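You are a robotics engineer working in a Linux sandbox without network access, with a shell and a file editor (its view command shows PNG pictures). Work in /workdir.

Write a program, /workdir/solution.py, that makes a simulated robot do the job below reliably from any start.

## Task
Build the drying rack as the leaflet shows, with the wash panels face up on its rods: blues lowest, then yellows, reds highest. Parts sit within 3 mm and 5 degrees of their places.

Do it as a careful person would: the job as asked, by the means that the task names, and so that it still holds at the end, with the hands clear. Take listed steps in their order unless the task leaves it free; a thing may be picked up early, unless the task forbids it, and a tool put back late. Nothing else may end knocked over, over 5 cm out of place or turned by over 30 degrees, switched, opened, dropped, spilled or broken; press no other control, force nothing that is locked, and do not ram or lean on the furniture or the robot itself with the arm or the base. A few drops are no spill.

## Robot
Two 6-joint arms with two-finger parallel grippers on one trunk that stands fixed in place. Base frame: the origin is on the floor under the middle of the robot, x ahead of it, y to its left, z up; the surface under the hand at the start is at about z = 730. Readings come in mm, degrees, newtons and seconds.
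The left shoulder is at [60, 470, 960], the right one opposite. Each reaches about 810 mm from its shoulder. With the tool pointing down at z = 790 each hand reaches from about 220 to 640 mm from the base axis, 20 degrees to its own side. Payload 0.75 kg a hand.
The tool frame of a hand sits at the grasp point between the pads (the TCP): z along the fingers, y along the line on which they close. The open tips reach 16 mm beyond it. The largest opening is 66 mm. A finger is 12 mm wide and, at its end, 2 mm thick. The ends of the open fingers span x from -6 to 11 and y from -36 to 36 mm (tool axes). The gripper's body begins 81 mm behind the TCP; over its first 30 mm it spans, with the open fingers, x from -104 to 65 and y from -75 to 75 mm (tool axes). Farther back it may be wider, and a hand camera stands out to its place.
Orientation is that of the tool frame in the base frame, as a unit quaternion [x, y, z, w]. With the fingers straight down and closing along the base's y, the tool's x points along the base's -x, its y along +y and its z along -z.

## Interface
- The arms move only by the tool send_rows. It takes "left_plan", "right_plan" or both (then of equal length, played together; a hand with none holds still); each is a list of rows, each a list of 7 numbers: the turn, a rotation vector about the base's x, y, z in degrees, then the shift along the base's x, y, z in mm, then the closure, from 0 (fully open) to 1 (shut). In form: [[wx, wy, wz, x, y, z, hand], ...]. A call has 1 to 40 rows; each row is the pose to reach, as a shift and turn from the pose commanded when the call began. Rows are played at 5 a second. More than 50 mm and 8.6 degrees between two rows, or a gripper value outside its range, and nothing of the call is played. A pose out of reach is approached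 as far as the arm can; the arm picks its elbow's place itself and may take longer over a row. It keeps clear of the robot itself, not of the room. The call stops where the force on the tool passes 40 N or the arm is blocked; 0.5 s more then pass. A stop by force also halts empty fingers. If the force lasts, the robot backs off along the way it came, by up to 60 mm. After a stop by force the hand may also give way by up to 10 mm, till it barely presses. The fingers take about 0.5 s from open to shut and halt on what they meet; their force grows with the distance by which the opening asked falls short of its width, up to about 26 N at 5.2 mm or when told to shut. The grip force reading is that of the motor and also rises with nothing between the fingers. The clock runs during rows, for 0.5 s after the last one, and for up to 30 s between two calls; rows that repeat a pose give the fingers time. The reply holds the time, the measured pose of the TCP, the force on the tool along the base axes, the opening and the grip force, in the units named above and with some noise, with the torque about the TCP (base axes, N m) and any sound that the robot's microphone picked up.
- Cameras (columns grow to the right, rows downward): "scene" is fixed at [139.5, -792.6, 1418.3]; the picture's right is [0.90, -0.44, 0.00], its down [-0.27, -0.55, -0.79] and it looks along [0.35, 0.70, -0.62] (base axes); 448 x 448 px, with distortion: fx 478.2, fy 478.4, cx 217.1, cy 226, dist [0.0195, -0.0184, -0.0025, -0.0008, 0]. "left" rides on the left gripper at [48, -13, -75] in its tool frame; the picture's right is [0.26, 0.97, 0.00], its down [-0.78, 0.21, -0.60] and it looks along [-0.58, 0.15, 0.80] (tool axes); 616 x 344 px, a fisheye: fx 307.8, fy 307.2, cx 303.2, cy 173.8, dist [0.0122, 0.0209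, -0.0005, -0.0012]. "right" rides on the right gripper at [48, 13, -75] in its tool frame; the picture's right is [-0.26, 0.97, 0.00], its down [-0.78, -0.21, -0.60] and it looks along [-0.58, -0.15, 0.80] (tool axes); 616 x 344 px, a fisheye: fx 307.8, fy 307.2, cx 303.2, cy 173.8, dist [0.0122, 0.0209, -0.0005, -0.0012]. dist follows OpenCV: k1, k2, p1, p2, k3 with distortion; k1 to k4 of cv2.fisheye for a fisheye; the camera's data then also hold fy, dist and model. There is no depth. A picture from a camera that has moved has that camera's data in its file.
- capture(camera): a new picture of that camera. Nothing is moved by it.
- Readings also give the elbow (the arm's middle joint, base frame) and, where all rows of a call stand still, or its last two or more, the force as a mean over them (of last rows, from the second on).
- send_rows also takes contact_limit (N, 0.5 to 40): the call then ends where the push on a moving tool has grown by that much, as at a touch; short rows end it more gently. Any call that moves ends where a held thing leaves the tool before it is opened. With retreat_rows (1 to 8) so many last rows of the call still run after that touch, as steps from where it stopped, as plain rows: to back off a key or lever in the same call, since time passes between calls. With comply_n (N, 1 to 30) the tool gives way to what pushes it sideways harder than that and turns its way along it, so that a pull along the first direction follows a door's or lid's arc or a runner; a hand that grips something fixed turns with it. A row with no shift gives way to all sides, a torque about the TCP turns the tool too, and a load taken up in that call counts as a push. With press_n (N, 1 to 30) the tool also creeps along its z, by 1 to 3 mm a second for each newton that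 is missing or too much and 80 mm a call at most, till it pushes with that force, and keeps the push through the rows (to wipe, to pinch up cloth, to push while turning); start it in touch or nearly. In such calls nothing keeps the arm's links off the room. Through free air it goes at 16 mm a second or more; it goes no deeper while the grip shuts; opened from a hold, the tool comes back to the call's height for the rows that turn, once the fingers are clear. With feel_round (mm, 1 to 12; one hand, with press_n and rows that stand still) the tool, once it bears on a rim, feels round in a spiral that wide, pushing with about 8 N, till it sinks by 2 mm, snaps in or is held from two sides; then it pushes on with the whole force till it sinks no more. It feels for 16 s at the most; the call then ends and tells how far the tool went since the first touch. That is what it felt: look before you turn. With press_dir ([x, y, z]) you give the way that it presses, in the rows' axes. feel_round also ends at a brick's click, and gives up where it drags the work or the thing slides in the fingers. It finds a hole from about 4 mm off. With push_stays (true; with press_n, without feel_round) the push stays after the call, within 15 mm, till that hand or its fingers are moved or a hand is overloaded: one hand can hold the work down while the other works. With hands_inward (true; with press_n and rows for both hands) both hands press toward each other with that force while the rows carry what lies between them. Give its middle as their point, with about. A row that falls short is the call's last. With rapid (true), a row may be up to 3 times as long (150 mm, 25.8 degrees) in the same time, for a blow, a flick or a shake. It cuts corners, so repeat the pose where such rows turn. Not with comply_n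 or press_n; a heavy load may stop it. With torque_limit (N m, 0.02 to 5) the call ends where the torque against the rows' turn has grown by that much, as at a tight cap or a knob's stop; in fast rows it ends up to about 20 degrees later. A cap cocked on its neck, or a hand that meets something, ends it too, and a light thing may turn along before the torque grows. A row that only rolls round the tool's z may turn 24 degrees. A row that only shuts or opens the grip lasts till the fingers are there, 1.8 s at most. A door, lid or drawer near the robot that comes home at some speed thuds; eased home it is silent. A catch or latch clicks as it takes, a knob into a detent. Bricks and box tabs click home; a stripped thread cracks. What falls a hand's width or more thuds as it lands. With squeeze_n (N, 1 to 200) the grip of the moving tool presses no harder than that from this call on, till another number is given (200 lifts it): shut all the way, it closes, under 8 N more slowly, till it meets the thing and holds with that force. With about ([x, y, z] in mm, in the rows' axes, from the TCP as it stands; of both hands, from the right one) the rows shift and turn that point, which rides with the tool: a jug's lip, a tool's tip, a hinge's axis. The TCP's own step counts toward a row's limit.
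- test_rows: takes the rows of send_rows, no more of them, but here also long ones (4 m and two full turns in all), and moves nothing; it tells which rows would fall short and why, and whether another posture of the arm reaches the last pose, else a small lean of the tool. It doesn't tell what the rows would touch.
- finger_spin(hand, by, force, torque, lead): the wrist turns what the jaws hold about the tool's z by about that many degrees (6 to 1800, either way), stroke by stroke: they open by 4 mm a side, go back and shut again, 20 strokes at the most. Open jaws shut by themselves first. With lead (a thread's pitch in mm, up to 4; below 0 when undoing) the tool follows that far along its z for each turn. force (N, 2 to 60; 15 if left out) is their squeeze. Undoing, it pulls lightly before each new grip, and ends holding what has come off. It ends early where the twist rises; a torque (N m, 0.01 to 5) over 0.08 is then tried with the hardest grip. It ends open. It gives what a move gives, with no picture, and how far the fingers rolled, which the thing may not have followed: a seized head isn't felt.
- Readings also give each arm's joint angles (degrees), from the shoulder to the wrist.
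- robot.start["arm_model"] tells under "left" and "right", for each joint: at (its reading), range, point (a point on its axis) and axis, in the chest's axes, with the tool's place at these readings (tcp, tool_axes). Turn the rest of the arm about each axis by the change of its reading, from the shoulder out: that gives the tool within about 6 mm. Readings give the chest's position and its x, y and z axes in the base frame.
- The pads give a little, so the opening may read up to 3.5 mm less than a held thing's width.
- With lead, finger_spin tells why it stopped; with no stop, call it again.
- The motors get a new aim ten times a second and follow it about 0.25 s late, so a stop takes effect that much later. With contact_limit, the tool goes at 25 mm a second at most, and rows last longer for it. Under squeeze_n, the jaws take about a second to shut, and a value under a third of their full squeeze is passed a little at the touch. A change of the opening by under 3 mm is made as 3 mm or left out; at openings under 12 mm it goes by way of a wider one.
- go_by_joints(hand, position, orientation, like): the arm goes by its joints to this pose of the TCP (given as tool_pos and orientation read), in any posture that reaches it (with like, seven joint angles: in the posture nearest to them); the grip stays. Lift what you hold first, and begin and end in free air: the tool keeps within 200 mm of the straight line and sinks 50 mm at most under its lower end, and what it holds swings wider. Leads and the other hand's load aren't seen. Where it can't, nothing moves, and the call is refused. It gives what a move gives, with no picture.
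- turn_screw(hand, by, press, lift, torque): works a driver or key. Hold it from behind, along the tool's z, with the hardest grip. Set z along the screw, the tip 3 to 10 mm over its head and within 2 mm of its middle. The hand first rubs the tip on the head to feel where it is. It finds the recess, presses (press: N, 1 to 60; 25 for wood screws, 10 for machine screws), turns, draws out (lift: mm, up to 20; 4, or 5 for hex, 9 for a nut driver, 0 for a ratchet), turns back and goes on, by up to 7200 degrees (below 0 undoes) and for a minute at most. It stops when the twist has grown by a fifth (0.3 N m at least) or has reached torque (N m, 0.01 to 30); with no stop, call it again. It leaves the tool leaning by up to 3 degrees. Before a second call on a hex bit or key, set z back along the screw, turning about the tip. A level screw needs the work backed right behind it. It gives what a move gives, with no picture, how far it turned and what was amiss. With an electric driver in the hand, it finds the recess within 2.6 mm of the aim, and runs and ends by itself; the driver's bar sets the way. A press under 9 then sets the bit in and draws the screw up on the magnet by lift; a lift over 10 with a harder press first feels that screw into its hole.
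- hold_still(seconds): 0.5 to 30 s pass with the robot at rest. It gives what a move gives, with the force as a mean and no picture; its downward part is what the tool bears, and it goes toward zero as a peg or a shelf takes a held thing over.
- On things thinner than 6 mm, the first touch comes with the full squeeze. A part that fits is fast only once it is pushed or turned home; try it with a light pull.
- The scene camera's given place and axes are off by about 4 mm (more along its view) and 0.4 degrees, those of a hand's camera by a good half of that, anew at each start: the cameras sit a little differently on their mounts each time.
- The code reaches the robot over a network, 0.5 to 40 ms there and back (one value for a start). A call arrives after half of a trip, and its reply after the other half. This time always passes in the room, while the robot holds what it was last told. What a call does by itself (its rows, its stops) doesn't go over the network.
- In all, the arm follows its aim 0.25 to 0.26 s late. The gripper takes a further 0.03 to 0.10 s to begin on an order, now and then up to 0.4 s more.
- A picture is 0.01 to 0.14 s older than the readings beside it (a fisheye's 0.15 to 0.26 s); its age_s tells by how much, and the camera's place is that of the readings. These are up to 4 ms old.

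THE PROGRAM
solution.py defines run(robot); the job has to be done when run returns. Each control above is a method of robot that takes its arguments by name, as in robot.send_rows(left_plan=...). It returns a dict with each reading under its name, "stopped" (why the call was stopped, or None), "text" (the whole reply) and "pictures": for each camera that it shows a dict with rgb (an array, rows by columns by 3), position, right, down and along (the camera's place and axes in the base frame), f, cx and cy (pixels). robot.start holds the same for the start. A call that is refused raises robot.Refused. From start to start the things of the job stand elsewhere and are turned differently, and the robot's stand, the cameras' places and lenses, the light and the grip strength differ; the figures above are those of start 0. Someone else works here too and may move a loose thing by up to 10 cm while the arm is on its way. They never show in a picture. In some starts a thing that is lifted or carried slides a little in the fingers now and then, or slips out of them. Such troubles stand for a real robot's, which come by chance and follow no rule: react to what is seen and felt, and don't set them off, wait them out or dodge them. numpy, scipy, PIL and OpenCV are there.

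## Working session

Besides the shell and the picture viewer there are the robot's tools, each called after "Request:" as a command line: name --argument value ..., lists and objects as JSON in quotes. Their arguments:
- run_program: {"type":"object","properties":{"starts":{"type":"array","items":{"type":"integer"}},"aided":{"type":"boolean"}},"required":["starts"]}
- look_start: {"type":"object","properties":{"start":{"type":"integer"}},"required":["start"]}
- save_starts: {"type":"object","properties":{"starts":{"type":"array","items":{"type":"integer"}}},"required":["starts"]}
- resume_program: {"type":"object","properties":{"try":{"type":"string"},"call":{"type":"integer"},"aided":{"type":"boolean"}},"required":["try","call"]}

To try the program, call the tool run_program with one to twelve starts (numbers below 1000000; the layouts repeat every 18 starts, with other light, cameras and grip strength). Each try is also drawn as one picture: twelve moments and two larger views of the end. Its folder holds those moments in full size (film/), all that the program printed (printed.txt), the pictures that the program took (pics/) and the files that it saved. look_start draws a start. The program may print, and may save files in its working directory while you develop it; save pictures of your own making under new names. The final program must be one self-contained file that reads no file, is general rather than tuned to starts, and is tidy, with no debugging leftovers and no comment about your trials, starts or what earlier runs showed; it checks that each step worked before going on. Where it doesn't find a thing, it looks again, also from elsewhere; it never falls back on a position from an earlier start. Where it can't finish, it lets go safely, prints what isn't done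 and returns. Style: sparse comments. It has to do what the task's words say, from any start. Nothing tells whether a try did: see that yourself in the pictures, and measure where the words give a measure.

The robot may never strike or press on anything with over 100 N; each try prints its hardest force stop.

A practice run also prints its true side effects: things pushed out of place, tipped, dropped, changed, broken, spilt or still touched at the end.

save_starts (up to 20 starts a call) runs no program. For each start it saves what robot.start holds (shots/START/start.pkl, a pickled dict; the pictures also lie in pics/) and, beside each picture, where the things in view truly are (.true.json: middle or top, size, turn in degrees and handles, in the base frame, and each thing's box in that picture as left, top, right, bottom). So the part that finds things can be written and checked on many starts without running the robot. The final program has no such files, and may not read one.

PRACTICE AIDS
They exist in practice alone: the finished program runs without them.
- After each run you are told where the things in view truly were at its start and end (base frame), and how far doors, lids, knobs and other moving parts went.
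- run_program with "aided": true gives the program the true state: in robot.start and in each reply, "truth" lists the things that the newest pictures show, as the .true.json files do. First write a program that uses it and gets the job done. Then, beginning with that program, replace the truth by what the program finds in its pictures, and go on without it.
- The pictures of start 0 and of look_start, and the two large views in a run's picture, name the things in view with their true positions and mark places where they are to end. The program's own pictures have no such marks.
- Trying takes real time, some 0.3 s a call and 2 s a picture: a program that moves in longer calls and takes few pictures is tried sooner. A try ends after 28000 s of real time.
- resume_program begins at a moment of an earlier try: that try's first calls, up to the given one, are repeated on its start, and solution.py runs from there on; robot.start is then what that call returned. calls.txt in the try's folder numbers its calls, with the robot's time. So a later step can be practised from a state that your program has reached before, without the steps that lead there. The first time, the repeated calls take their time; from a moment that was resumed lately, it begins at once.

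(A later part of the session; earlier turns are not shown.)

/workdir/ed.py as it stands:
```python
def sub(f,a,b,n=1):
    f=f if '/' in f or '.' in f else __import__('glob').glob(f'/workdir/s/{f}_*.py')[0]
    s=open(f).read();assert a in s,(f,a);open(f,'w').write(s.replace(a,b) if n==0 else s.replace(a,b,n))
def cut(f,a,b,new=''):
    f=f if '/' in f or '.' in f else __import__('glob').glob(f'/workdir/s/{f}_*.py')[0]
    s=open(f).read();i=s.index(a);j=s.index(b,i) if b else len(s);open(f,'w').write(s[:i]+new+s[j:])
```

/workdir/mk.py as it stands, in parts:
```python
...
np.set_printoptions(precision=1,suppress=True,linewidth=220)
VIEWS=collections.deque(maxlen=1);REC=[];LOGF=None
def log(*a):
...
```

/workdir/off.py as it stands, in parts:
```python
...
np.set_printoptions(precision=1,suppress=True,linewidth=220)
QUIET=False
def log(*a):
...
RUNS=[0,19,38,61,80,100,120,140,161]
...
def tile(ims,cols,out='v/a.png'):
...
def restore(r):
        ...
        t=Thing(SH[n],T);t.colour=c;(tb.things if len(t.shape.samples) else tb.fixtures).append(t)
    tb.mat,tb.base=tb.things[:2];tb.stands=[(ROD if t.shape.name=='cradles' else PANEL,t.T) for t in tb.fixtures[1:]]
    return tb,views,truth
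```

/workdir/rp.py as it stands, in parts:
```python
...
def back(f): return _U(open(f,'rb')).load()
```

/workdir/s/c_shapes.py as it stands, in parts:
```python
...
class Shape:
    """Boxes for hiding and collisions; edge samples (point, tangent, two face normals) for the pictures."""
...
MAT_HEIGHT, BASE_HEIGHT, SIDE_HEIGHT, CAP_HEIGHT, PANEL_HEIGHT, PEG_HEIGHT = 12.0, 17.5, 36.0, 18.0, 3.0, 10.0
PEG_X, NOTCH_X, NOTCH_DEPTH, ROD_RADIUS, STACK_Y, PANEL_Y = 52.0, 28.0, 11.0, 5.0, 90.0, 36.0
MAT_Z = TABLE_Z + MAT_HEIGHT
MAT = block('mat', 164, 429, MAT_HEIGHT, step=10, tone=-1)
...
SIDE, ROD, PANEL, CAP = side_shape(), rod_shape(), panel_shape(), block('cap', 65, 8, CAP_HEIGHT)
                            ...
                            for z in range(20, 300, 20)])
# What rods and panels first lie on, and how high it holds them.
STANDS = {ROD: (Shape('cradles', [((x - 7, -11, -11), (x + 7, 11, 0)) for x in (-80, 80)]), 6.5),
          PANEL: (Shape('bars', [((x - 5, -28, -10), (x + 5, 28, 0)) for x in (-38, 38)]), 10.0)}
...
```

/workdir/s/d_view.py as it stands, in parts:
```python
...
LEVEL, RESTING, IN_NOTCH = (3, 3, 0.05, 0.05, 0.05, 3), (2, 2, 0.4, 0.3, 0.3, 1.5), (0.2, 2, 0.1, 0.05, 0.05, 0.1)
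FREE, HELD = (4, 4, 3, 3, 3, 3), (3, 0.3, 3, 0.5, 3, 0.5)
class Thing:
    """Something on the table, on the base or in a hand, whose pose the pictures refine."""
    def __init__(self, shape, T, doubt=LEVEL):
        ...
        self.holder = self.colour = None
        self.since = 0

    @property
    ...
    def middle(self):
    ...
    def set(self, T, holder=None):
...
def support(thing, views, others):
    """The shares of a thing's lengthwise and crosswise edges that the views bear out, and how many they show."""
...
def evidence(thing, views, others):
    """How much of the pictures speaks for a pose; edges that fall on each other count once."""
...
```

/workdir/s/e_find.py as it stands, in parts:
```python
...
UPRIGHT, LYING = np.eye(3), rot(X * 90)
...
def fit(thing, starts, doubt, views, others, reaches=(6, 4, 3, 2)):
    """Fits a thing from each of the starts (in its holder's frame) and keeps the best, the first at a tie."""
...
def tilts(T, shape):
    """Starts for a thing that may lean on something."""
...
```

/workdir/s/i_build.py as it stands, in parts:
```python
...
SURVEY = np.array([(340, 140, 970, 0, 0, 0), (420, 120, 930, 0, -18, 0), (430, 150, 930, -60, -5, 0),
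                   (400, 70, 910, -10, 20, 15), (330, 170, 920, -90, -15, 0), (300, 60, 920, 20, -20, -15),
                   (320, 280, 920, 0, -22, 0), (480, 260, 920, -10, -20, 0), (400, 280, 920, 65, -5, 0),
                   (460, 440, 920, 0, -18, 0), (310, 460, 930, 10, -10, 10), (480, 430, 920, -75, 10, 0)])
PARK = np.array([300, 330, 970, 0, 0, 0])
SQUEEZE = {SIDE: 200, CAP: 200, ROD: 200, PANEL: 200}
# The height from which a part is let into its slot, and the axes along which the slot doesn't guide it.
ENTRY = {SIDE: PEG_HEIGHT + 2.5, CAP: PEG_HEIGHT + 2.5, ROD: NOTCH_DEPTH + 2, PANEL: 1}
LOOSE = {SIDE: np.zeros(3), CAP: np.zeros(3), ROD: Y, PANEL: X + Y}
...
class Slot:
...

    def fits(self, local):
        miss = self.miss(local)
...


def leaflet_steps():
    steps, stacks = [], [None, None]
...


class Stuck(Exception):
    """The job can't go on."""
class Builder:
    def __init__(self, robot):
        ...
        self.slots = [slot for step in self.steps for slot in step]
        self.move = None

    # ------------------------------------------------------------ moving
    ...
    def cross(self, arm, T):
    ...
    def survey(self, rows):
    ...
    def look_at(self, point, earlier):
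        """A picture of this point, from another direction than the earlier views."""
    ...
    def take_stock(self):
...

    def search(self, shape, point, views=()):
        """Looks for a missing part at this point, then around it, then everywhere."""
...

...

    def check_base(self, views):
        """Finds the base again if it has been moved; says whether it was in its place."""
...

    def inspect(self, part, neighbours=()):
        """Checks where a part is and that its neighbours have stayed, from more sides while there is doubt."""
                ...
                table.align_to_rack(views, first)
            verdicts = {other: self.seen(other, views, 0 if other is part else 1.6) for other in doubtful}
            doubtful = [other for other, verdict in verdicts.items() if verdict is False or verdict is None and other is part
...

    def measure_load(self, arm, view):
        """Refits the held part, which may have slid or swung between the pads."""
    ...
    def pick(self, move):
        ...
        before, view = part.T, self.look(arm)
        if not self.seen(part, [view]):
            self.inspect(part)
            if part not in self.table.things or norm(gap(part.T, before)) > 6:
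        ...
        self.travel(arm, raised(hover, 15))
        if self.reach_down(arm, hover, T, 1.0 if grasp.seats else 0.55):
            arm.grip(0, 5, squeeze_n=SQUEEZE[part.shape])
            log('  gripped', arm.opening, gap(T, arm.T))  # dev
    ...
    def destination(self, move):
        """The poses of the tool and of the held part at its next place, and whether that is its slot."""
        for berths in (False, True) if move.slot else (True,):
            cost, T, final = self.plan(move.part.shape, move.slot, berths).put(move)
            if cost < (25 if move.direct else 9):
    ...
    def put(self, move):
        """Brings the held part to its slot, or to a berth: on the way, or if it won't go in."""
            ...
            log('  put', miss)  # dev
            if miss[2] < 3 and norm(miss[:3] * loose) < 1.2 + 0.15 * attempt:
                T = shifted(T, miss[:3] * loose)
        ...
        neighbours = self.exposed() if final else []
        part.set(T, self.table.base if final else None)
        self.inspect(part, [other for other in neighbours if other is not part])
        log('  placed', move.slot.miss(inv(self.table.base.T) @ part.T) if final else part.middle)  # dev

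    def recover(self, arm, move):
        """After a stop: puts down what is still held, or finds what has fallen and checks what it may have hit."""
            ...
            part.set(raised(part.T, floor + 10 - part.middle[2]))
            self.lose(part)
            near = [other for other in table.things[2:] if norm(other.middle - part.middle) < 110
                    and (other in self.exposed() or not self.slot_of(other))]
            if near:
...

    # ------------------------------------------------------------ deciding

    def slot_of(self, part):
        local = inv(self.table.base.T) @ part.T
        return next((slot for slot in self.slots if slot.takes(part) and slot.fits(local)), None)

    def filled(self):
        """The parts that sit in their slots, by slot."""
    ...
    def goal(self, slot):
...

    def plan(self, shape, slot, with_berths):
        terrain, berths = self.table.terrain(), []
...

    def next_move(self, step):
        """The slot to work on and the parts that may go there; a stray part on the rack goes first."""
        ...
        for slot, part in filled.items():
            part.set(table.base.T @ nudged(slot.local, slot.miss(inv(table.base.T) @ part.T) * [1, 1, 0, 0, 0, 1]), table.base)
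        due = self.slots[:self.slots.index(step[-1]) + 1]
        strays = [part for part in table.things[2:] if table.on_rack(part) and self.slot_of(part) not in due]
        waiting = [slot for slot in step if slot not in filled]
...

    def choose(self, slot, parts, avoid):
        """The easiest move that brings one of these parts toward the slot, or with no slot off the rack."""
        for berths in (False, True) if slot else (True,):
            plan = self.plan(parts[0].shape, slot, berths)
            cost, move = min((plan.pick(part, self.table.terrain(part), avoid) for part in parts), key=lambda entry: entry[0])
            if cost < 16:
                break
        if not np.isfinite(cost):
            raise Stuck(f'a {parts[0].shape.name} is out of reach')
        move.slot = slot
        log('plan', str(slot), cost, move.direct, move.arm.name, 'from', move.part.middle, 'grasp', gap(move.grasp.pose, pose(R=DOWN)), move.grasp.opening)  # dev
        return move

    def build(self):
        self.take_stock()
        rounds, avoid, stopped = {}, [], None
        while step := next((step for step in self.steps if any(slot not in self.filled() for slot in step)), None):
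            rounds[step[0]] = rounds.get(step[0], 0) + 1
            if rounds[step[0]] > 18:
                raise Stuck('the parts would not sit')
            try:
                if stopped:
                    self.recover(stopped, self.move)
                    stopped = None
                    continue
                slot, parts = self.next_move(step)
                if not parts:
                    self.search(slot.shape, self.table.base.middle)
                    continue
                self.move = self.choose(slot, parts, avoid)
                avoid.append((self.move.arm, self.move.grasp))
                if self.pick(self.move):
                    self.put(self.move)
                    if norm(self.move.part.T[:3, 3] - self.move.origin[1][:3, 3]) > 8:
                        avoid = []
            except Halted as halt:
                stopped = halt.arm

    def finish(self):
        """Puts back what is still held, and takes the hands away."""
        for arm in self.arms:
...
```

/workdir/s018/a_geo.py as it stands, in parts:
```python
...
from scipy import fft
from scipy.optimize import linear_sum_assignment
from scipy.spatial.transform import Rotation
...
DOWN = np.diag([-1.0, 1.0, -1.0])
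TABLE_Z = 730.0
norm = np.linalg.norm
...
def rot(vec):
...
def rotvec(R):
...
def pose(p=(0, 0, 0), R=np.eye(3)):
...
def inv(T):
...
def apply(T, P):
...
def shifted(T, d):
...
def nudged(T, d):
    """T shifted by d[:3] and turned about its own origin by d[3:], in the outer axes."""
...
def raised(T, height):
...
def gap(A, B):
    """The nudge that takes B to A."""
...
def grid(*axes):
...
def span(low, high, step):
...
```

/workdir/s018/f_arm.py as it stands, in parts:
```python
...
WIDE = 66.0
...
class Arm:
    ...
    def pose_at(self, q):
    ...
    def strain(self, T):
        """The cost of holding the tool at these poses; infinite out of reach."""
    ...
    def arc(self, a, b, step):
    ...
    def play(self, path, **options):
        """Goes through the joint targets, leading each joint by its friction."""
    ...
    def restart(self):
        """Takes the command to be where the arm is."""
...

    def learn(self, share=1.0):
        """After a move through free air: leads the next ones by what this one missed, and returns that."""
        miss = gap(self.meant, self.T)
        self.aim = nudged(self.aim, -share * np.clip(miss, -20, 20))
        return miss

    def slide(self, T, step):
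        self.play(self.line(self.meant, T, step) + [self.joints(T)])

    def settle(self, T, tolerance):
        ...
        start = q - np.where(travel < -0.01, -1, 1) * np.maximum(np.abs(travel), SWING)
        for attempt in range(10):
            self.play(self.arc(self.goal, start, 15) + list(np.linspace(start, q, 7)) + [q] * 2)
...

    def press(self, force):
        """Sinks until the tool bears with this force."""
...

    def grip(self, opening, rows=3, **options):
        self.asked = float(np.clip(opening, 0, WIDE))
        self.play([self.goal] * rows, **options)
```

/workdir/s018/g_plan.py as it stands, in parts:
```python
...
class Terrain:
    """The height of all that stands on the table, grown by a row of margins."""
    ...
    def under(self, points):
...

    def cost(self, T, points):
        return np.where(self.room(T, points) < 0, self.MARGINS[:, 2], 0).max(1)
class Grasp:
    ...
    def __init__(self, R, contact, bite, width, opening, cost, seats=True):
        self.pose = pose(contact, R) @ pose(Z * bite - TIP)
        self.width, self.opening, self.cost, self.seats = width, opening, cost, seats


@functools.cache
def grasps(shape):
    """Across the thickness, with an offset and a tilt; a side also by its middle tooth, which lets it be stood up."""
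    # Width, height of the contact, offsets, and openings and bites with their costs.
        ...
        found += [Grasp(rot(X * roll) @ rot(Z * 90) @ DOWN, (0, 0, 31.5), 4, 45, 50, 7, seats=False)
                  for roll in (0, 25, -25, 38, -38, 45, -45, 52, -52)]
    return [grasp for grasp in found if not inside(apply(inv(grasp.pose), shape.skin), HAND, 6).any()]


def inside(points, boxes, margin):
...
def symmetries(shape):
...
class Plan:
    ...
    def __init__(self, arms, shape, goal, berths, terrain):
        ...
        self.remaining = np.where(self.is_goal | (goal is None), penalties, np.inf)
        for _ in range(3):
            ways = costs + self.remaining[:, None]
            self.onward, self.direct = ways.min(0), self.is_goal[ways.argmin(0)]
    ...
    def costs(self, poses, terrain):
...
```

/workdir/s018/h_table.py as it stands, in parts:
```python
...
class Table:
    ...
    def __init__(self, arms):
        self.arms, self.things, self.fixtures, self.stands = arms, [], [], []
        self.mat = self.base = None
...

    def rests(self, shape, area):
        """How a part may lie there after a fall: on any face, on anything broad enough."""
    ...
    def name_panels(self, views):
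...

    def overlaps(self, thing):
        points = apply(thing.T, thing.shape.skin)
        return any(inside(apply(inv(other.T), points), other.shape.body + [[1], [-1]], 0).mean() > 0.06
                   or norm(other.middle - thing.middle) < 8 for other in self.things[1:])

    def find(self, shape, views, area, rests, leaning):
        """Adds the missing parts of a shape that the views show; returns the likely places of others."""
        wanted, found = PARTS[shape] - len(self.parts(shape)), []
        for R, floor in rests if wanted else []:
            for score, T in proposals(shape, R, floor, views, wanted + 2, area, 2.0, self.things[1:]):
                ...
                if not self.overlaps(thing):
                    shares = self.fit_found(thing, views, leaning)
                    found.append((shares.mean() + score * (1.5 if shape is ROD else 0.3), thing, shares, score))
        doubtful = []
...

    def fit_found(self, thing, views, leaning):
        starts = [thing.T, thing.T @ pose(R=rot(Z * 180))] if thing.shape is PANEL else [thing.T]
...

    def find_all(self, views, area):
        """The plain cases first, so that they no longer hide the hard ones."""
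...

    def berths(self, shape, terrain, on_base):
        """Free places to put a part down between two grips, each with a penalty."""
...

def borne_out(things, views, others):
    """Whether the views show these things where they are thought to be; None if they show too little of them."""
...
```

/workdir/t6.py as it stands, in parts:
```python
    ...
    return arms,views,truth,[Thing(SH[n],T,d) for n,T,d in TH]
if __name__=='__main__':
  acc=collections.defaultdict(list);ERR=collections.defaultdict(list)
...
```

```bash
cd /workdir; export OMP_NUM_THREADS=1; cat > e3.py <<'E'
from ed import *
# body
sub('c','''# What rods and panels first lie on''','''BODY = Shape('body', [((0, -700, 0), (183, 700, 841))])
# What rods and panels first lie on''')
sub('h','self.arms, self.things, self.fixtures, self.stands = arms, [], [], []','self.arms, self.things, self.fixtures, self.stands = arms, [], [Thing(BODY, pose())], []')
# arm
cut('f','    def learn(','    def slide','''    def learn(self, share=1.0):
        """After a move through free air: leads the next ones by what this one missed, and returns that."""
        miss = gap(self.meant, self.T)
        self.aim = nudged(self.aim, -share * miss)
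        if norm(miss) > 25:
            self.restart()
        return miss

''')
cut('f','        for attempt in range(10):','    def press','''        start -= travel * max(0, 1 - (self.pose_at(start) - T)[2, 3] / 15)
        held_up = 0
        for attempt in range(10):
            self.play(self.arc(self.goal, start, 15) + list(np.linspace(start, q, 7)) + [q] * 2)
            miss = self.learn(1 / min(attempt + 1, 3))
            log('  settle', miss)  # dev
            held_up = held_up + 1 if miss[2] < -2.5 or norm(miss) > 10 else 0
            if norm(miss * [1, 1, 0.35, 0.5, 0.5, 1]) < tolerance * (1 + attempt / 8) or held_up == 3:
                break

''')
# grasps
sub('g','''        self.width, self.opening, self.cost, self.seats = width, opening, cost, seats
''','''        self.width, self.opening, self.cost, self.seats = width, opening, cost, seats
        self.leeway = min(1, (opening - width) / 9)
''')
sub('g','a side also by its middle tooth, which lets it be stood up."""','a side also flat, or by its middle tooth to stand it up."""')
sub('g','''                  for roll in (0, 25, -25, 38, -38, 45, -45, 52, -52)]
''','''                  for roll in (0, 25, -25, 38, -38, 45, -45, 52, -52)]
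        found += [Grasp(rot(X * roll) @ rot(Y * tilt) @ DOWN, (0, 0, 18), 3, SIDE_HEIGHT, opening, 2 + (opening < 50), seats=False)
                  for roll in (90, -90) for tilt in (0, 20, -20, -35) for opening in (54, 45)]
''')
sub('g','for _ in range(3):\n            ways','for _ in range(4):\n            ways')
sub('d','        self.since = 0\n','        self.since, self.tries, self.leeway = 0, 0, 2.7\n')
sub('a','from scipy.optimize import linear_sum_assignment','from scipy.optimize import linear_sum_assignment, linprog')
sub('g','''    def cost(self, T, points):''','''    def rested(self, T, shape):
        """The pose in which a part would come to lie, dropped there."""
        points = apply(T, shape.skin)
        centre = apply(T, shape.middle)[0]
        arms = np.c_[np.ones(len(points)), (points - centre)[:, :2]]
        lift, *slope = linprog([1, 0, 0], -arms, points[:, 2] - self.under(points)[:, 0],
                               bounds=[(None, None), (-0.7, 0.7), (-0.7, 0.7)]).x
        turn = rot(np.degrees(np.arctan([slope[1], -slope[0], 0]))) if shape is not ROD else \\
            rot(np.cross(T[:3, 0], Z) * np.degrees(np.arctan(slope @ T[:2, 0])))
        return pose(centre + Z * lift, turn) @ pose(-centre) @ T

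    def cost(self, T, points):''')
# table
cut('h','    def overlaps(','    def find(','''    def overlaps(self, thing):
        points = apply(thing.T, thing.shape.skin)
        if points[:, 2].min() < TABLE_Z - 4 or inside(apply(inv(self.mat.T), points), MAT.body, -4).any():
            return True
        return any(inside(apply(inv(other.T), points), other.shape.body, -1).mean() > 0.06
                   or norm(other.middle - thing.middle) < 8 for other in self.things[1:])

''')
sub('h','''        wanted, found = PARTS[shape] - len(self.parts(shape)), []
''','''        wanted, found, terrain = PARTS[shape] - len(self.parts(shape)), [], self.terrain() if leaning else None
''')
sub('h','self.fit_found(thing, views, leaning)\n','self.fit_found(thing, views, terrain)\n')
cut('h','    def fit_found','    def find_all','''    def fit_found(self, thing, views, terrain):
        """Fits a part level, and with a terrain also leaning."""
        starts = [thing.T, thing.T @ pose(R=rot(Z * 180))] if thing.shape is PANEL else [thing.T]
        shares = fit(thing, sorted(starts, key=lambda T: -T[0, 0]), LEVEL, views, self.things)
        if terrain and 0.25 < shares.mean() < 0.72:
            level = thing.local
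            starts = [terrain.rested(level, thing.shape)] + tilts(level, thing.shape)
            tilted = fit(thing, starts, FREE, views, self.things, (11, 8, 6, 4, 3, 2, 2))
            if tilted.mean() > shares.mean() + 0.1:
                return tilted
            thing.local, thing.doubt = level, LEVEL
        return shares

''')
cut('h','    def berths(','def borne_out','''    def berths(self, shape, terrain, on_base, R=UPRIGHT):
        """Free places to put a part down between two grips, turned by R, each with a penalty."""
        yaws = range(-60, 61, 15) if shape is PANEL else range(0, 180, 15) if R is UPRIGHT else range(0, 360, 30)
        spots = grid(span(-140, 140, 10), span(-400, 400, 12), yaws)
        spots = spots[np.argsort(np.abs(spots[:, 1] + self.mat.T[1, 3]) + np.random.default_rng(0).uniform(0, 330, len(spots)))]
        corners = shape.boxes.reshape(-1, 3) @ R.T
        low, high = corners.min(0), corners.max(0)
        sole = grid(span(low[0], high[0], 8), span(low[1], high[1], 8), [0]) @ R
        poses = np.tile(np.eye(4), (len(spots), 1, 1))
        poses[:, :3, :3], poses[:, :2, 3] = rot(spots[:, 2:] * Z) @ R, spots[:, :2]
        poses = raised(self.mat.T @ poses, MAT_HEIGHT + (ROD_RADIUS if shape is ROD else -low[2]))
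        found = []
        for T in np.array_split(poses, 20):
            ground = terrain.under(apply(T, sole))
            floor = ground[..., 0].max(1)
            tight, snug = (ground[..., 2:4].max(1) > floor[:, None] + Terrain.MARGINS[2:4, 1] + 1).T
            free = (np.abs(floor - MAT_Z) < 1) | (np.abs(floor - MAT_Z - BASE_HEIGHT) < 1) & (shape is SIDE and on_base)
            free &= (ground[..., 0].min(1) > floor - 1) & ~tight
            found += zip(raised(T, (floor - MAT_Z)[:, None])[free], 3 * (shape in STANDS) + 3 * snug[free])
        vacant = [T for kind, T in self.stands if kind is shape and terrain.under(apply(T, sole))[:, 0].max() < T[2, 3] + 2]
        return found[:300] + found[300::40] + [(T, 0) for T in vacant]


''')
# builder
sub('i','PANEL: 1}','PANEL: 3.5}')
sub('i','''SQUEEZE = {SIDE: 200, CAP: 200, ROD: 200, PANEL: 200}
''','')
sub('i','arm.grip(0, 5, squeeze_n=SQUEEZE[part.shape])','arm.grip(0, 5)')
sub('f','''    def grip(self, opening, rows=3, **options):
        self.asked = float(np.clip(opening, 0, WIDE))
        self.play([self.goal] * rows, **options)''','''    def grip(self, opening, rows):
        self.asked = float(np.clip(opening, 0, WIDE))
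        self.play([self.goal] * rows)''')
cut('i','    def fits(','def leaflet_steps','''    def fits(self, local, leeway):
        miss = self.miss(local)
        return (norm(miss[:3] * LOOSE[self.shape]) < leeway and norm(miss[:2]) < 4 and abs(miss[2]) < 2.2
                and norm(miss[3:5]) < 2 and abs(miss[5]) < leeway + 1)


''')
sub('i','slot.fits(local))','slot.fits(local, part.leeway))')
sub('i','        self.move = None\n','        self.move, self.lost = None, []\n')
cut('i','    def search(','    def check_base','''    def search(self, shape, point):
        """Looks for a missing part at this point, then around it, then everywhere; says whether it turned up."""
        table, views, places = self.table, [], [point, point, point]
        log('search', shape.name, point)  # dev
        for turn, radius in enumerate((150, 230, 230, 1000)):
            area = np.clip(point[:2] + [[-radius], [radius]], *table.area())
            for place in places if turn < 3 else []:
                views += self.look_at(place, views)
            views += self.survey(SURVEY) if turn == 3 else []
            if turn == 1:
                for part in self.near(point, loose_only=True):
                    if self.seen(part, views) is False:
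                        self.lose(part)
            count = len(table.things)
            places = table.find(shape, views, area, table.rests(shape, area), True)[:2] if views else []
            SEARCHES.append((len(REC), shape, area, list(views), [(t.shape, t.T) for t in table.things[:count]]))  # dev
            for part in table.things[count:]:
                table.name_panels(views)
                self.inspect(part, [other for other in {*self.near(point), *self.near(part.middle)} if other is not part])
            if len(table.things) > count:
                return True
            places += [point * [1, 1, 0] + Z * MAT_Z + rot(Z * (a + 45 * turn)) @ X * 90 for a in (0, 120, 240)]
        return False

    def near(self, point, loose_only=False):
        """The parts around a point that a falling thing may have hit."""
        exposed = [] if loose_only else self.exposed()
        return [part for part in self.table.things[2:] if (part in exposed or not self.slot_of(part))
                and norm((apply(part.T, part.shape.skin) - point)[:, :2], axis=1).min() < 80]

    def lose(self, part):
        self.table.things.remove(part)
        self.lost.append((part.shape, part.middle))

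    def seen(self, part, views):
        """Refits a part if the views bear it out; None if they show too little of it."""
        start, things = part.local, self.table.things
        doubt = IN_NOTCH if part.shape is ROD and part.holder else RESTING
        if fit(part, [start], doubt, views, things).min() < 0.65:
            shifts = grid([0], (0, -2, 2, -4, 4), [0]) if doubt is IN_NOTCH else grid((0, -2, 2), (0, -2, 2), [0])
            fit(part, [shifted(start, d * doubt[:3]) for d in shifts], doubt, views, things)
        verdict = borne_out([part], views, things)
        if verdict and doubt is IN_NOTCH and support(part, views, things)[1][1] < 12:
            verdict = None
        log('  seen', part.shape.name, verdict, 100 * support(part, views, things)[0], support(part, views, things)[1], gap(part.local, start))  # dev
        if not verdict:
            part.local = start
        return verdict

''')
cut('i','            verdicts = {other','    def measure_load','''            verdicts = {other: self.seen(other, views) for other in doubtful}
            doubtful = [other for other, verdict in verdicts.items() if verdict is False or other.holder and not self.slot_of(other)
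                        or verdict is None and (other is part or other.shape is ROD and part.shape is PANEL)]
            if not doubtful:
                return
        for other in doubtful:
            if verdicts[other] is False:
                self.lose(other)

''')
sub('i','''        if not self.seen(part, [view]):
            self.inspect(part)''','''        if not self.seen(part, [view]):
            self.inspect(part)''')
sub('i','1.0 if grasp.seats else 0.55','grasp.leeway')
sub('i','if miss[2] < 3 and norm','if (miss[2] < 3 or shape is PANEL) and norm')
sub('i','''        part.set(T, self.table.base if final else None)
''','''        part.set(T, self.table.base if final else None)
        part.leeway, part.tries = min(1.9 + 0.25 * part.tries, 2.7), part.tries + final
''')
cut('i','            self.lose(part)\n            near =','    # ------------------------------------------------------------ deciding','''            self.lose(part)

''')
sub('i','''* [1, 1, 0, 0, 0, 1]), table.base)
''','''* [1, 1, 0, 0, 0, 1]), table.base)
            part.leeway = 2.7
''')
cut('i','    def plan(self','    def next_move','''    def plan(self, part, slot, with_berths):
        """With no slot, the part is only to be put somewhere else."""
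        table, shape, terrain, berths = self.table, part.shape, self.table.terrain(), []
        if with_berths:
            for R in (UPRIGHT, LYING) if shape is SIDE else (UPRIGHT,):
                berths += table.berths(shape, terrain, bool(slot), R)[::1 if R is UPRIGHT else 2]
            berths += [(self.goal(other), 0) for step in self.steps if slot in step and shape in STANDS
                       for other in step if other is not slot and other not in self.filled()]
        if not berths and not slot:
            raise Stuck('no free place on the mat')
        return Plan(self.arms, shape, self.goal(slot) if slot else None, berths, terrain)

''')
sub('i','self.plan(move.part.shape, move.slot, berths)','self.plan(move.part, move.slot, berths)')
cut('i','    def choose(','    def finish','''    def choose(self, slot, parts, avoid):
        """The easiest move, if any, that brings one of these parts toward the slot, or with no slot out of the way."""
        for berths in (False, True) if slot else (True,):
            plan = self.plan(parts[0], slot, berths)
            cost, move = min((plan.pick(part, self.table.terrain(part), avoid) for part in parts), key=lambda entry: entry[0])
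            if cost < 16:
                break
        move.slot = slot
        log('plan', str(slot), cost, move.direct, move.arm.name, 'from', move.part.middle, 'grasp', gap(move.grasp.pose, pose(R=DOWN)), move.grasp.opening)  # dev
        return move if np.isfinite(cost) else None

    def make_room(self, parts, avoid):
        """A move that clears away something that hems these parts in."""
        movable = [other for other in self.table.things[2:] if not self.slot_of(other)] + self.exposed()[-1:]
        points = np.vstack([apply(part.T, part.shape.skin) for part in parts])
        distances = {other: norm(apply(other.T, other.shape.skin)[:, None] - points, axis=2).min()
                     for other in movable if other not in parts}
        for other in sorted(distances, key=distances.get)[:3]:
            if distances[other] < 60 and (move := self.choose(None, [other], avoid)):
                return move
        raise Stuck(f'a {parts[0].shape.name} is out of reach')

    def advance(self, step, avoid):
        """Finds what is missing, or else makes one move."""
        if self.lost:
            shape, point = self.lost.pop(0)
            if len(self.table.parts(shape)) < PARTS[shape]:
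                self.search(shape, point)
            return
        slot, parts = self.next_move(step)
        if not parts:
            if not self.search(slot.shape, self.table.base.middle):
                raise Stuck(f'a {slot.shape.name} was not found')
            return
        move = self.move = self.choose(slot, parts, avoid) or self.make_room(parts, avoid)
        avoid.append((move.arm, move.grasp))
        if self.pick(move):
            self.put(move)
            if norm(move.part.T[:3, 3] - move.origin[1][:3, 3]) > 8:
                avoid.clear()

    def build(self):
        self.take_stock()
        rounds, avoid, stopped = {}, [], None
        while step := next((step for step in self.steps if any(slot not in self.filled() for slot in step)), None):
            rounds[step[0]] = rounds.get(step[0], 0) + 1
            if rounds[step[0]] > 30:
                raise Stuck('the parts would not sit')
            try:
                if stopped:
                    self.recover(stopped, self.move)
                    stopped = None
                else:
                    self.advance(step, avoid)
            except Halted as halt:
                stopped = halt.arm

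''')
sub('mk.py',"VIEWS=collections.deque(maxlen=1);","VIEWS=collections.deque(maxlen=1);SEARCHES=collections.deque(maxlen=0);")
sub('off.py',"QUIET=False","QUIET=False;SEARCHES=[];REC=[];VIEWS=[]")
E
python e3.py; cat > t10.py <<'E'
exec(open('off.py').read())
# planner dry run on the surveyed starts
def dry(B):
    out=[]
    try:
        while step:=next((s for s in B.steps if any(x not in B.filled() for x in s)),None):
            slot,parts=B.next_move(step);m=B.choose(slot,parts,[]) or B.make_room(parts,[]);arm,part,grasp=m.arm,m.part,m.grasp
            part.local=part.local@m.symmetry;m.origin=part.T@grasp.pose,part.T
            part.holder,part.local,arm.load=arm,inv(grasp.pose),part
            tool,T,final=B.destination(m);arm.load=None;part.set(T)
            g=gap(grasp.pose,pose(R=DOWN));out.append('%s%s%s%s'%(arm.name[0].upper(),part.shape.name[0],'%d/%d'%(g[0],-g[4]) if grasp.seats else 'T' if grasp.width==45 else 'F','' if final else '*'))
            if len(out)>60: break
    except Stuck as e: out.append(repr(e))
    return out
if __name__=='__main__' and 'lib' not in sys.argv:
  for r in [int(a) for a in sys.argv[1:]] or RUNS:
    tb,views,truth=restore(r);B=Builder(tb.arms[0].robot);B.arms=tb.arms;B.table=tb;QUIET=True;t0=time.time()
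    out=dry(B);print(r,len(out),'%.0fs'%(time.time()-t0),*out)
E
sed -i 's/for t in tb.fixtures\[1:\]\]/for t in tb.fixtures if t.shape.name in ("cradles","bars")]/' off.py
(python t10.py 0 19 38 61 80 > v/o1.txt 2>&1 &  python t10.py 100 120 140 161 > v/o2.txt 2>&1; wait); cat v/o1.txt v/o2.txt | cut -c1-420
```

```text
0 25 44s Ls-14/21 Ls-14/21* Rs1/12 Rr0/12 Rr0/12 Rp-14/21 Rp0/12 Ls-14/21 Ls-11/0* Rs1/12 Lr31/-21 Lr-24/12 Rp3/0* Rp-14/21 Rp0/12 Ls-12/12 LsT* Rs1/12 Lr31/-21 Lr-24/12 Rp3/0* Rp-16/32 Rp0/12 Lc-39/12 Rc-39/12
19 27 55s Ls-46/32 LsT* Rs-1/32 Rr-25/21 Rr0/12 Rp-53/42 Rp-16/32 Ls-46/32 Ls0/21* Rs-14/21 Lr0/21* Rr-25/21 Lr-27/32 Rp3/0* Rp-53/42 Rp-16/32 Ls-16/42 LsT* Rs-14/21 Lr0/21* Rr-25/21 Lr-27/32 Rp-13/12* Rp-53/42 Rp-16/32 Lc-24/42 Rc-39/12
38 26 46s Ls-12/12 Ls-12/12* Rs-15/32 Lr0/12 Lr0/12 Rp-18/42* Lp-16/32 Rp-18/42 Ls-12/12 Ls3/0* Rs-14/21 Lr-24/12 Lr0/12 Rp-18/42* Lp-16/32 Rp-18/42 Ls-12/12 LsT* Rs-15/32 Lr6/-21 Lr0/12 Rp-53/42* Lp-16/32 Rp-53/42 Lc-39/12 Rc-22/32
61 23 21s Ls3/0 Ls-14/21 Lr0/12 Lr3/0 Rp-14/21* Lp-13/12 Rp-14/21 Ls3/0 Ls-14/21 Lr3/0 Lr3/0 Rp0/21* Lp-13/12 Rp-14/21 Ls3/0 Ls50/-21 Lr0/12 Lr3/0 Rp-14/21* Lp-14/21 Rp-14/21 Lc-39/12 Rc-39/12
80 24 39s Ls-14/21 Ls-14/21* Rs-14/21 Rr-25/21 Rr0/12 Rp-53/42 Rp-14/21 Ls-14/21 Ls-11/0* Rs-14/21 Lr31/-21 Lr-24/12 Rp-11/0* Rp-53/42 Rp-16/32 Ls-12/12 LsT* Rs-14/21 Lr31/-21 Lr-24/12 Rp-57/42 Rp-16/32 Lc-39/12 Rc-39/12
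100 5 6s Ls3/0 Ls-12/12 Lr3/0 Lr3/0 Stuck('a panel is out of reach')
120 26 41s Ls-14/21 Ls-14/21* Rs-14/21 Rr-25/21 Rr0/21 Rp-14/21* Lp-53/42 Rp-14/21 Ls-14/21 Ls-11/0* Rs-14/21 Lr31/-21 Lr-24/12 Rp-11/0* Rp-53/42 Rp-16/32 Ls0/21 Ls1/12* Rs-14/21 Lr31/-21 Lr-24/12 Rp-49/21* Lp-57/42 Rp-16/32 Lc-39/12 Rc-39/12
140 26 50s Ls1/12 Ls-12/12* Rs-15/32 Lr0/12 Lr0/12 Rp-51/32* Lp-16/32 Rp-51/32 Ls-12/12 Ls3/0* Rs-15/32 Lr0/12 Lr0/12 Rp-51/32* Lp-16/32 Rp-51/32 Ls-12/12 LsT* Rs-15/32 Lr6/-21 Lr0/12 Rp-53/42* Lp-16/32 Rp-53/42 Lc-39/12 Rc-22/32
161 24 42s Ls1/12 Ls-12/12* Rs0/21 Lr0/12 Lr0/12 Rp-18/42 Rp-14/21 Ls1/12 Ls3/0* Rs-12/12 Lr-24/12 Lr0/12 Rp3/0* Rp-18/42 Rp-14/21 Ls-12/12 Ls1/12* Rs-12/12 Lr-24/12 Lr0/12 Rp-18/42 Rp-14/21 Lc-39/12 Rc-39/12
```

```bash
cd /workdir; export OMP_NUM_THREADS=1
python - <<'E'
from ed import *
sub('h',"yaws = range(-60, 61, 15) if shape is PANEL else range(0, 180, 15) if R is UPRIGHT else range(0, 360, 30)","yaws = range(-105, 106, 15) if shape is PANEL else range(0, 180, 15) if R is UPRIGHT else range(0, 360, 30)")
E
cat > t28.py <<'E'
import sys;sys.argv.append('lib')
exec(open('t10.py').read())
tb,views,truth=restore(100);B=Builder(tb.arms[0].robot);B.arms=tb.arms;B.table=tb;QUIET=True
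print(*dry(B))
print([(t.colour,t.middle.round()) for t in tb.parts(PANEL)])
t=tb.terrain();b=tb.berths(PANEL,t,True);print(len(b));P=np.array([np.r_[T[:2,3],rotvec(T[:3,:3])[2],p] for T,p in b]);print(P[np.abs(P[:,1])<150][:14].round().tolist())
im=np.clip((t.maps[...,0]-730)*3,0,255).astype(np.uint8)[::-1,::-1];cv2.imwrite('v/a.png',im)
E
python t28.py
```

```text
Ls3/0 Ls-12/12 Lr3/0 Lr3/0 Stuck('a panel is out of reach')
[('ultramarine', array([ 313., -182.,  754.])), ('scarlet', array([ 464., -268.,  753.])), ('gamboge', array([ 313., -267.,  754.])), ('phthalo', array([466., -98., 754.])), ('lemon', array([ 465., -183.,  754.])), ('rose', array([314., -97., 754.]))]
85
[[291.0, 97.0, 90.0, 6.0], [291.0, 109.0, 90.0, 6.0], [291.0, 109.0, -90.0, 6.0], [291.0, 97.0, -90.0, 6.0]]
```

View /workdir/v/a.png

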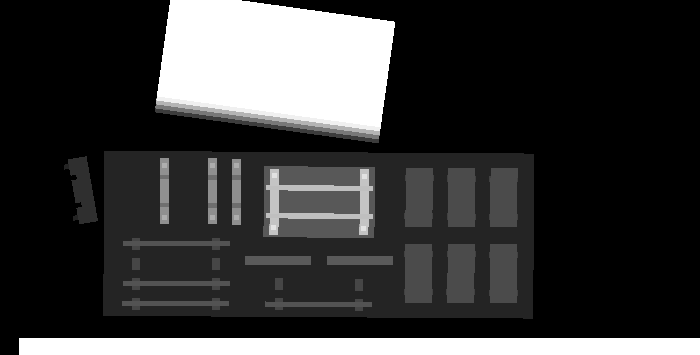

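```bash
cd /workdir; export OMP_NUM_THREADS=1; python - <<'E'
from ed import *
sub('h',"yaws = range(-105, 106, 15) if shape is PANEL","yaws = range(-60, 61, 15) if shape is PANEL")
sub('i','''            berths += [(self.goal(other), 0) for step in self.steps if slot in step and shape in STANDS
                       for other in step if other is not slot and other not in self.filled()]
''','''            if slot and shape is PANEL:
                berths += table.perches(slot.local[2, 3], terrain)
            berths += [(self.goal(other), 0) for step in self.steps if slot in step and shape is ROD
                       for other in step if other is not slot and other not in self.filled()]
''')
sub('h','''

def borne_out''','''
    def perches(self, height, terrain):
        """Free places on the rack's rods where a panel can wait for the other hand, each with a penalty."""
        found = []
        for x, y, yaw in grid((0, -12), span(-48, 48, 12), span(-40, 40, 10)):
            local = pose((x, y, height), rot(Z * yaw))
            T = self.base.T @ local
            if (np.abs(apply(local, PANEL.skin)[:, 1]).max() < STACK_Y - 14
                    and terrain.under(apply(T, PANEL.skin))[:, 2].max() < T[2, 3] + 4.5):
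                found.append((T, abs(x) / 12 + abs(yaw) / 20))
        return found


def borne_out''')
E
(python t10.py 0 19 38 61 80 > v/o1.txt 2>&1 &  python t10.py 100 120 140 161 > v/o2.txt 2>&1; wait); cat v/o1.txt v/o2.txt | cut -c1-420
```

```text
Still running in the background as job /tmp/bash_jobs.1000/0b7e45368182 (pid 5845).
```

```bash
cd /workdir; ps aux | grep -E "python" | head; free -m; cat v/o1.txt v/o2.txt | cut -c1-300; uptime
```

```text
agent     5870  0.0  0.0   4320  2652 ?        S    14:52   0:00 grep -E python
               total        used        free      shared  buff/cache   available
Mem:            3984         336        3562          13         311        3648
Swap:              0           0           0
0 25 39s Ls-14/21 Ls-14/21* Rs1/12 Rr0/12 Rr0/12 Rp-14/21 Rp0/12 Ls-14/21 Ls-11/0* Rs1/12 Lr31/-21 Lr-24/12 Rp3/0* Rp-14/21 Rp0/12 Ls-12/12 LsT* Rs1/12 Lr31/-21 Lr-24/12 Rp3/0* Rp-16/32 Rp0/12 Lc-39/12 Rc-39/12
19 27 47s Ls-46/32 LsT* Rs-1/32 Rr-25/21 Rr0/12 Rp-53/42 Rp-16/32 Ls-46/32 Ls0/21* Rs-14/21 Lr0/21* Rr-25/21 Lr-27/32 Rp3/0* Rp-53/42 Rp-16/32 Ls-16/42 LsT* Rs-14/21 Lr0/21* Rr-25/21 Lr-27/32 Rp-13/12* Rp-53/42 Rp-16/32 Lc-24/42 Rc-39/12
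38 26 43s Ls-12/12 Ls-12/12* Rs-15/32 Lr0/12 Lr0/12 Rp-18/42* Lp-16/32 Rp-18/42 Ls-12/12 Ls3/0* Rs-14/21 Lr-24/12 Lr0/12 Rp-18/42* Lp-16/32 Rp-18/42 Ls-12/12 LsT* Rs-15/32 Lr6/-21 Lr0/12 Rp-53/42* Lp-5/32 Rp-53/42 Lc-39/12 Rc-22/32
61 23 23s Ls3/0 Ls-14/21 Lr0/12 Lr3/0 Rp0/21* Lp0/12 Rp-14/21 Ls3/0 Ls-14/21 Lr3/0 Lr3/0 Rp0/21* Lp-48/12 Rp-14/21 Ls3/0 Ls50/-21 Lr0/12 Lr3/0 Rp-14/21* Lp-14/21 Rp-14/21 Lc-39/12 Rc-39/12
80 24 35s Ls-14/21 Ls-14/21* Rs-14/21 Rr-25/21 Rr0/12 Rp-53/42 Rp-14/21 Ls-14/21 Ls-11/0* Rs-14/21 Lr31/-21 Lr-24/12 Rp-11/0* Rp-53/42 Rp-16/32 Ls-12/12 LsT* Rs-14/21 Lr31/-21 Lr-24/12 Rp-57/42 Rp-16/32 Lc-39/12 Rc-39/12
100 24 35s Ls3/0 Ls-12/12 Lr3/0 Lr3/0 Rp-2/32* Lp0/12 Rp-18/42 Ls3/0 Ls-12/12 Lr3/0 Lr3/0 Rp-2/32* Lp-46/0 Rp-18/42 Ls3/0 LsT* Ls-12/12 Lr3/0 Lr3/0 Rp-4/42* Lp0/12 Lp-14/21 Lc-39/12 Rc-39/12
120 61 147s Ls-14/21 Ls-14/21* Rs-14/21 Rr-25/21 Rr0/21 Rp-2/32* Lr-47/0* Rp-16/32* Rr0/21 Rp-2/32* Lr-47/0* Rp-16/32* Rr0/21 Rp-2/32* Lr-47/0* Rp-16/32* Rr0/21 Rp-2/32* Lr-47/0* Rp-16/32* Rr0/21 Rp-2/32* Lr-47/0* Rp-16/32* Rr0/21 Rp-2/32* Lr-47/0* Rp-16/32* Rr0/21 Rp-2/32* Lr-47/0* Rp-16/32* Rr0/21
140 61 362s Ls1/12 Ls-12/12* Rs-15/32 Lr0/12 Lr0/12 Rp-51/32* Lp-16/32 Rp-51/32 Ls-12/12 Ls3/0* Rs-15/32 Lr0/12 Lr0/12 Rp-4/42* Lp-52/21 Rp-51/32 Ls-12/12 LsT* Rs-15/32 Lr6/-21 Lr0/12 Rp-51/32* Lr-49/12* Rp-18/42* Lr0/12 Rp-51/32* Lr-49/12* Rp-18/42* Lr0/12 Rp-51/32* Lr-49/12* Rp-18/42* Lr0/12 Rp-51
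161 24 40s Ls1/12 Ls-12/12* Rs0/21 Lr0/12 Lr0/12 Rp-18/42 Rp-14/21 Ls1/12 Ls3/0* Rs-12/12 Lr-24/12 Lr0/12 Rp3/0* Rp-18/42 Rp-14/21 Ls-12/12 Ls1/12* Rs-12/12 Lr-24/12 Lr0/12 Rp-18/42 Rp-14/21 Lc-39/12 Rc-39/12
 14:52:06 up  5:18,  0 users,  load average: 0.92, 0.99, 0.83
```

```bash
cd /workdir; export OMP_NUM_THREADS=1; python - <<'E'
from ed import *
sub('h','''    def rests(self''','''    def pinned(self, part):
        """Whether something lies on the part."""
        swept = np.vstack([apply(raised(part.T, dz), part.shape.skin) for dz in range(2, 20, 2)])
        return any(other.middle[2] > part.middle[2] + 2 and inside(apply(inv(other.T), swept), other.shape.body, -0.3).any()
                   for other in self.things[2:])

    def rests(self''')
sub('i','''    def plan(self, part, slot, with_berths):
        """With no slot, the part is only to be put somewhere else."""
        table, shape, terrain, berths = self.table, part.shape, self.table.terrain(), []
''','''    def plan(self, parts, slot, with_berths):
        table, shape, berths = self.table, parts[0].shape, []
        terrain = table.terrain(parts[0] if slot and len(parts) == 1 else None)
''')
sub('i','self.plan(move.part, move.slot, berths)','self.plan([move.part], move.slot, berths)')
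sub('i','''        for berths in (False, True) if slot else (True,):
            plan = self.plan(parts[0], slot, berths)
''','''        parts = [part for part in parts if not self.table.pinned(part)]
        if not parts:
            return None
        for berths in (False, True) if slot else (True,):
            plan = self.plan(parts, slot, berths)
''')
sub('t10.py','len(out)>60','len(out)>36')
E
cat > t29.py <<'E'
import sys;sys.argv.append('lib')
exec(open('rp.py').read());exec(open('t10.py').read().split('\n',1)[1])
for run in ('018_start0','018_start2'):
    B,H,S=back(f'st/{run}.pkl');QUIET=True;B.lost=[];B.table.fixtures.append(Thing(BODY,pose()))
    for t in B.table.things: t.leeway=2.7;t.tries=0
    for a in B.arms: a.slack=np.zeros(6)
    print(run,*dry(B))
E
(timeout 400 python t10.py 120 140 > v/o1.txt 2>&1 & timeout 400 python t29.py > v/o2.txt 2>&1; wait); cat v/o1.txt v/o2.txt | cut -c1-420
```

```text
120 26 42s Ls-14/21 Ls-14/21* Rs-14/21 Rr-25/21 Rr0/21 Rp-2/32* Lp-51/32 Rp-14/21 Ls-14/21 Ls-11/0* Rs-14/21 Lr31/-21 Lr-24/12 Rp-11/0* Rp-53/42 Rp-16/32 Ls0/21 Ls1/12* Rs-14/21 Lr31/-21 Lr-24/12 Rp-49/21* Lp-51/32 Rp-16/32 Lc-39/12 Rc-39/12
140 26 49s Ls1/12 Ls-12/12* Rs-15/32 Lr0/12 Lr0/12 Rp-51/32* Lp-16/32 Rp-51/32 Ls-12/12 Ls3/0* Rs-15/32 Lr0/12 Lr0/12 Rp-4/42* Lp-4/42 Rp-51/32 Ls-12/12 LsT* Rs-15/32 Lr6/-21 Lr0/12 Rp-51/32* Lp-49/21 Rp-53/42 Lc-39/12 Rc-22/32
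```

```bash
cd /workdir; export OMP_NUM_THREADS=1; cat > t29.py <<'E'
import sys;sys.argv.append('lib')
exec(open('rp.py').read());exec(open('t10.py').read().split('\n',1)[1].replace('len(out)>36','len(out)>6'))
run=sys.argv[1]
B,H,S=back(f'st/{run}.pkl');B.lost=[];B.table.fixtures.append(Thing(BODY,pose()))
for t in B.table.things: t.leeway=2.7;t.tries=0
for a in B.arms: a.slack=np.zeros(6)
t0=time.time();print(run,*dry(B),time.time()-t0)
E
(timeout 300 python -u t29.py 018_start0 > v/o1.txt 2>&1 & timeout 300 python -u t29.py 018_start2 > v/o2.txt 2>&1; wait); cat v/o1.txt v/o2.txt | cut -c1-220
```

```text
plan the right side, 54 mm up 13.2 False left from [529.3 170.7 760. ] grasp [-11.    0.   34.5   0.    0.    0. ] 38
  to False 8.5 [314.4 -36.4 742. ]
plan the right side, 54 mm up 4.9 True right from [314.4 -36.4 760. ] grasp [  1.4   0.   35.    0.  -12.    0. ] 38
  to True 0.5 [ 507.1 -132.4  795.7]
plan the far rod, 84 mm up 10.6 True left from [304.  242.4 753.5] grasp [31.5  0.   8.1  0.  22.   0. ] 28
  to True 3.8 [535.  -42.8 825.6]
plan the near rod, 84 mm up 8.5 True left from [383.7 242.7 753.5] grasp [-24.1   0.   10.4   0.  -12.    0. ] 28
  to True 2.0 [479.  -42.6 825.6]
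plan the left gamboge panel, 88 mm up 15.2 False right from [ 370.2 -411.8  753.5] grasp [ 3.   0.  11.5  0.   0.   0. ] 66.0
  to False 11.0 [ 521.6 -241.9  752.1]
plan the left gamboge panel, 88 mm up 10.8 True right from [ 521.6 -241.9  753.6] grasp [-15.    0.   11.9   0.  -22.    0. ] 66.0
  to True 4.5 [507.1  -6.7 830.5]
plan the right lemon panel, 88 mm up 7.4 True right from [ 521.8 -326.7  753.6] grasp [-13.1   0.   11.9   0.  -12.    0. ] 66.0
  to True 1.8 [506.8 -78.7 830.6]
018_start0 Ls-11/0* Rs1/12 Lr31/-21 Lr-24/12 Rp3/0* Rp-14/21 Rp-13/12 15.966975212097168
plan the right side, 18 mm up inf False left from [549.8 -12.8 767. ] grasp [ 3.   0.  34.5  0.   0.   0. ] 38
plan None 8.5 False left from [434.4 -29.7 751. ] grasp [-19.    0.   20.9   0.  -12.    0. ] 38
  to False 1.2 [578.6 439.8 742. ]
plan the right side, 18 mm up inf False left from [549.8 -12.8 767. ] grasp [ 3.   0.  34.5  0.   0.   0. ] 38
018_start2 Lc-19/12* Stuck('a side is out of reach') 7.547292709350586
```

```bash
cd /workdir; export OMP_NUM_THREADS=1; cat > t30.py <<'E'
exec(open('rp.py').read())
B,H,S=back('st/018_start2.pkl');B.lost=[];B.table.fixtures.append(Thing(BODY,pose()))
for t in B.table.things: t.leeway=2.7;t.tries=0
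slot,parts=B.next_move(B.steps[0]);p=parts[0];P=B.plan(parts,slot,True);c=P.costs(p.T[None],B.table.terrain(p))[0]
print(p.T.round(2),len(P.places),np.isfinite(P.remaining).sum())
for h,(a,g) in enumerate(P.holds):
    if g.width==36 and g.opening==54: print(a.name,gap(g.pose,pose(R=DOWN)),c[:,h],P.onward[h],[a.strain(p.T@s@g.pose) for s in symmetries(SIDE)])
E
timeout 200 python t30.py | cut -c1-170
```

```text
[[ -1.   -0.    0.1 548.8]
 [  0.1  -0.    1.  -30.8]
 [ -0.    1.    0.  767. ]
 [  0.    0.    0.    1. ]] 417 404
left [  3.  -13.5  18.   90.    0.    0. ] [inf inf] 30.924462180940502 [array(inf), array(inf)]
left [  7.4 -11.7  18.   89.   15.7  15.7] [inf inf] 33.65754344595742 [array(inf), array(inf)]
left [ -1.8 -13.7  18.   89.  -15.7 -15.7] [inf inf] 32.436340351899794 [array(inf), array(inf)]
left [ -5.3 -12.8  18.   86.9 -27.4 -27.4] [inf inf] 38.746003858723334 [array(inf), array(inf)]
left [  3.   13.5  18.  -90.    0.    0. ] [inf inf] 40.99019269513208 [array(inf), array(inf)]
left [  7.4  11.7  18.  -89.   15.7 -15.7] [inf inf] 43.0811884412902 [array(inf), array(inf)]
left [ -1.8  13.7  18.  -89.  -15.7  15.7] [inf inf] 33.869773499911 [array(inf), array(inf)]
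left [ -5.3  12.8  18.  -86.9 -27.4  27.4] [inf inf] 36.36508092548585 [array(inf), array(inf)]
right [  3.  -13.5  18.   90.    0.    0. ] [inf inf] inf [array(inf), array(inf)]
right [  7.4 -11.7  18.   89.   15.7  15.7] [inf inf] inf [array(inf), array(inf)]
right [ -1.8 -13.7  18.   89.  -15.7 -15.7] [inf inf] inf [array(inf), array(inf)]
right [ -5.3 -12.8  18.   86.9 -27.4 -27.4] [inf inf] 38.11921863339 [array(inf), array(inf)]
right [  3.   13.5  18.  -90.    0.    0. ] [inf inf] inf [array(inf), array(inf)]
right [  7.4  11.7  18.  -89.   15.7 -15.7] [inf inf] inf [array(inf), array(inf)]
right [ -1.8  13.7  18.  -89.  -15.7  15.7] [inf inf] inf [array(inf), array(inf)]
right [ -5.3  12.8  18.  -86.9 -27.4  27.4] [inf inf] 51.69166971589253 [array(inf), array(inf)]
```

```bash
cd /workdir; export OMP_NUM_THREADS=1; python - <<'E'
from ed import *
cut('g','''        found += [Grasp(rot(X * roll) @ rot(Y * tilt)''','''    return [grasp for''','''        found += [Grasp(rot(X * roll) @ rot(Y * tilt) @ DOWN, (x, 0, 18), 3, SIDE_HEIGHT, 50, 2 + abs(x) / 20, seats=False)
                  for roll, tilt, x in grid((90, -90), (0, 20, -20, -33, -45), (0, 17, -17))]
''')
E
timeout 300 python -u t29.py 018_start2 2>&1 | cut -c1-200; python mk.py dev
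```

```text
plan the right side, 18 mm up 51.1 False right from [549.8 -12.8 767. ] grasp [-21.8 -13.   18.   87.3 -25.9 -25.9] 50
  to False 37.3 [565.7  10.  767.5]
plan the right side, 18 mm up 31.9 False left from [550.1  19.1 767.5] grasp [  0.   11.7  36.8 -40.6  40.6  83.2] 50
  to False 15.2 [535.7  10.2 759.5]
plan the right side, 18 mm up 9.8 True right from [535.7  10.2 777.5] grasp [-15.4   0.   35.    0.  -32.    0. ] 38
  to True 2.5 [542.2 -45.9 759.4]
plan the far rod, 48 mm up 8.2 True left from [347.8  52.7 753.5] grasp [  0.9   0.   10.4   0.  -12.    0. ] 28
  to True 2.9 [574.5  42.6 789.5]
plan the near rod, 48 mm up 6.7 True left from [387.3  52.5 753.5] grasp [  0.9   0.   10.4   0.  -12.    0. ] 28
  to True 1.4 [518.5  45.3 789.5]
plan the left ultramarine panel, 52 mm up 29.1 False right from [ 409.1 -232.4  753.6] grasp [-18.5   0.   10.9   0.  -42.    0. ] 66.0
  to False 18.2 [544.8   8.  794.5]
plan the left ultramarine panel, 52 mm up 11.9 True left from [544.8   8.  796. ] grasp [-16.8   0.   11.6   0.  -32.    0. ] 66.0
  to True 2.9 [548.2  79.9 794.5]
018_start2 RsF* LsT* Rs-15/32 Lr0/12 Lr0/12 Rp-18/42* Lp-16/32 12.51360821723938
1643 lines
```

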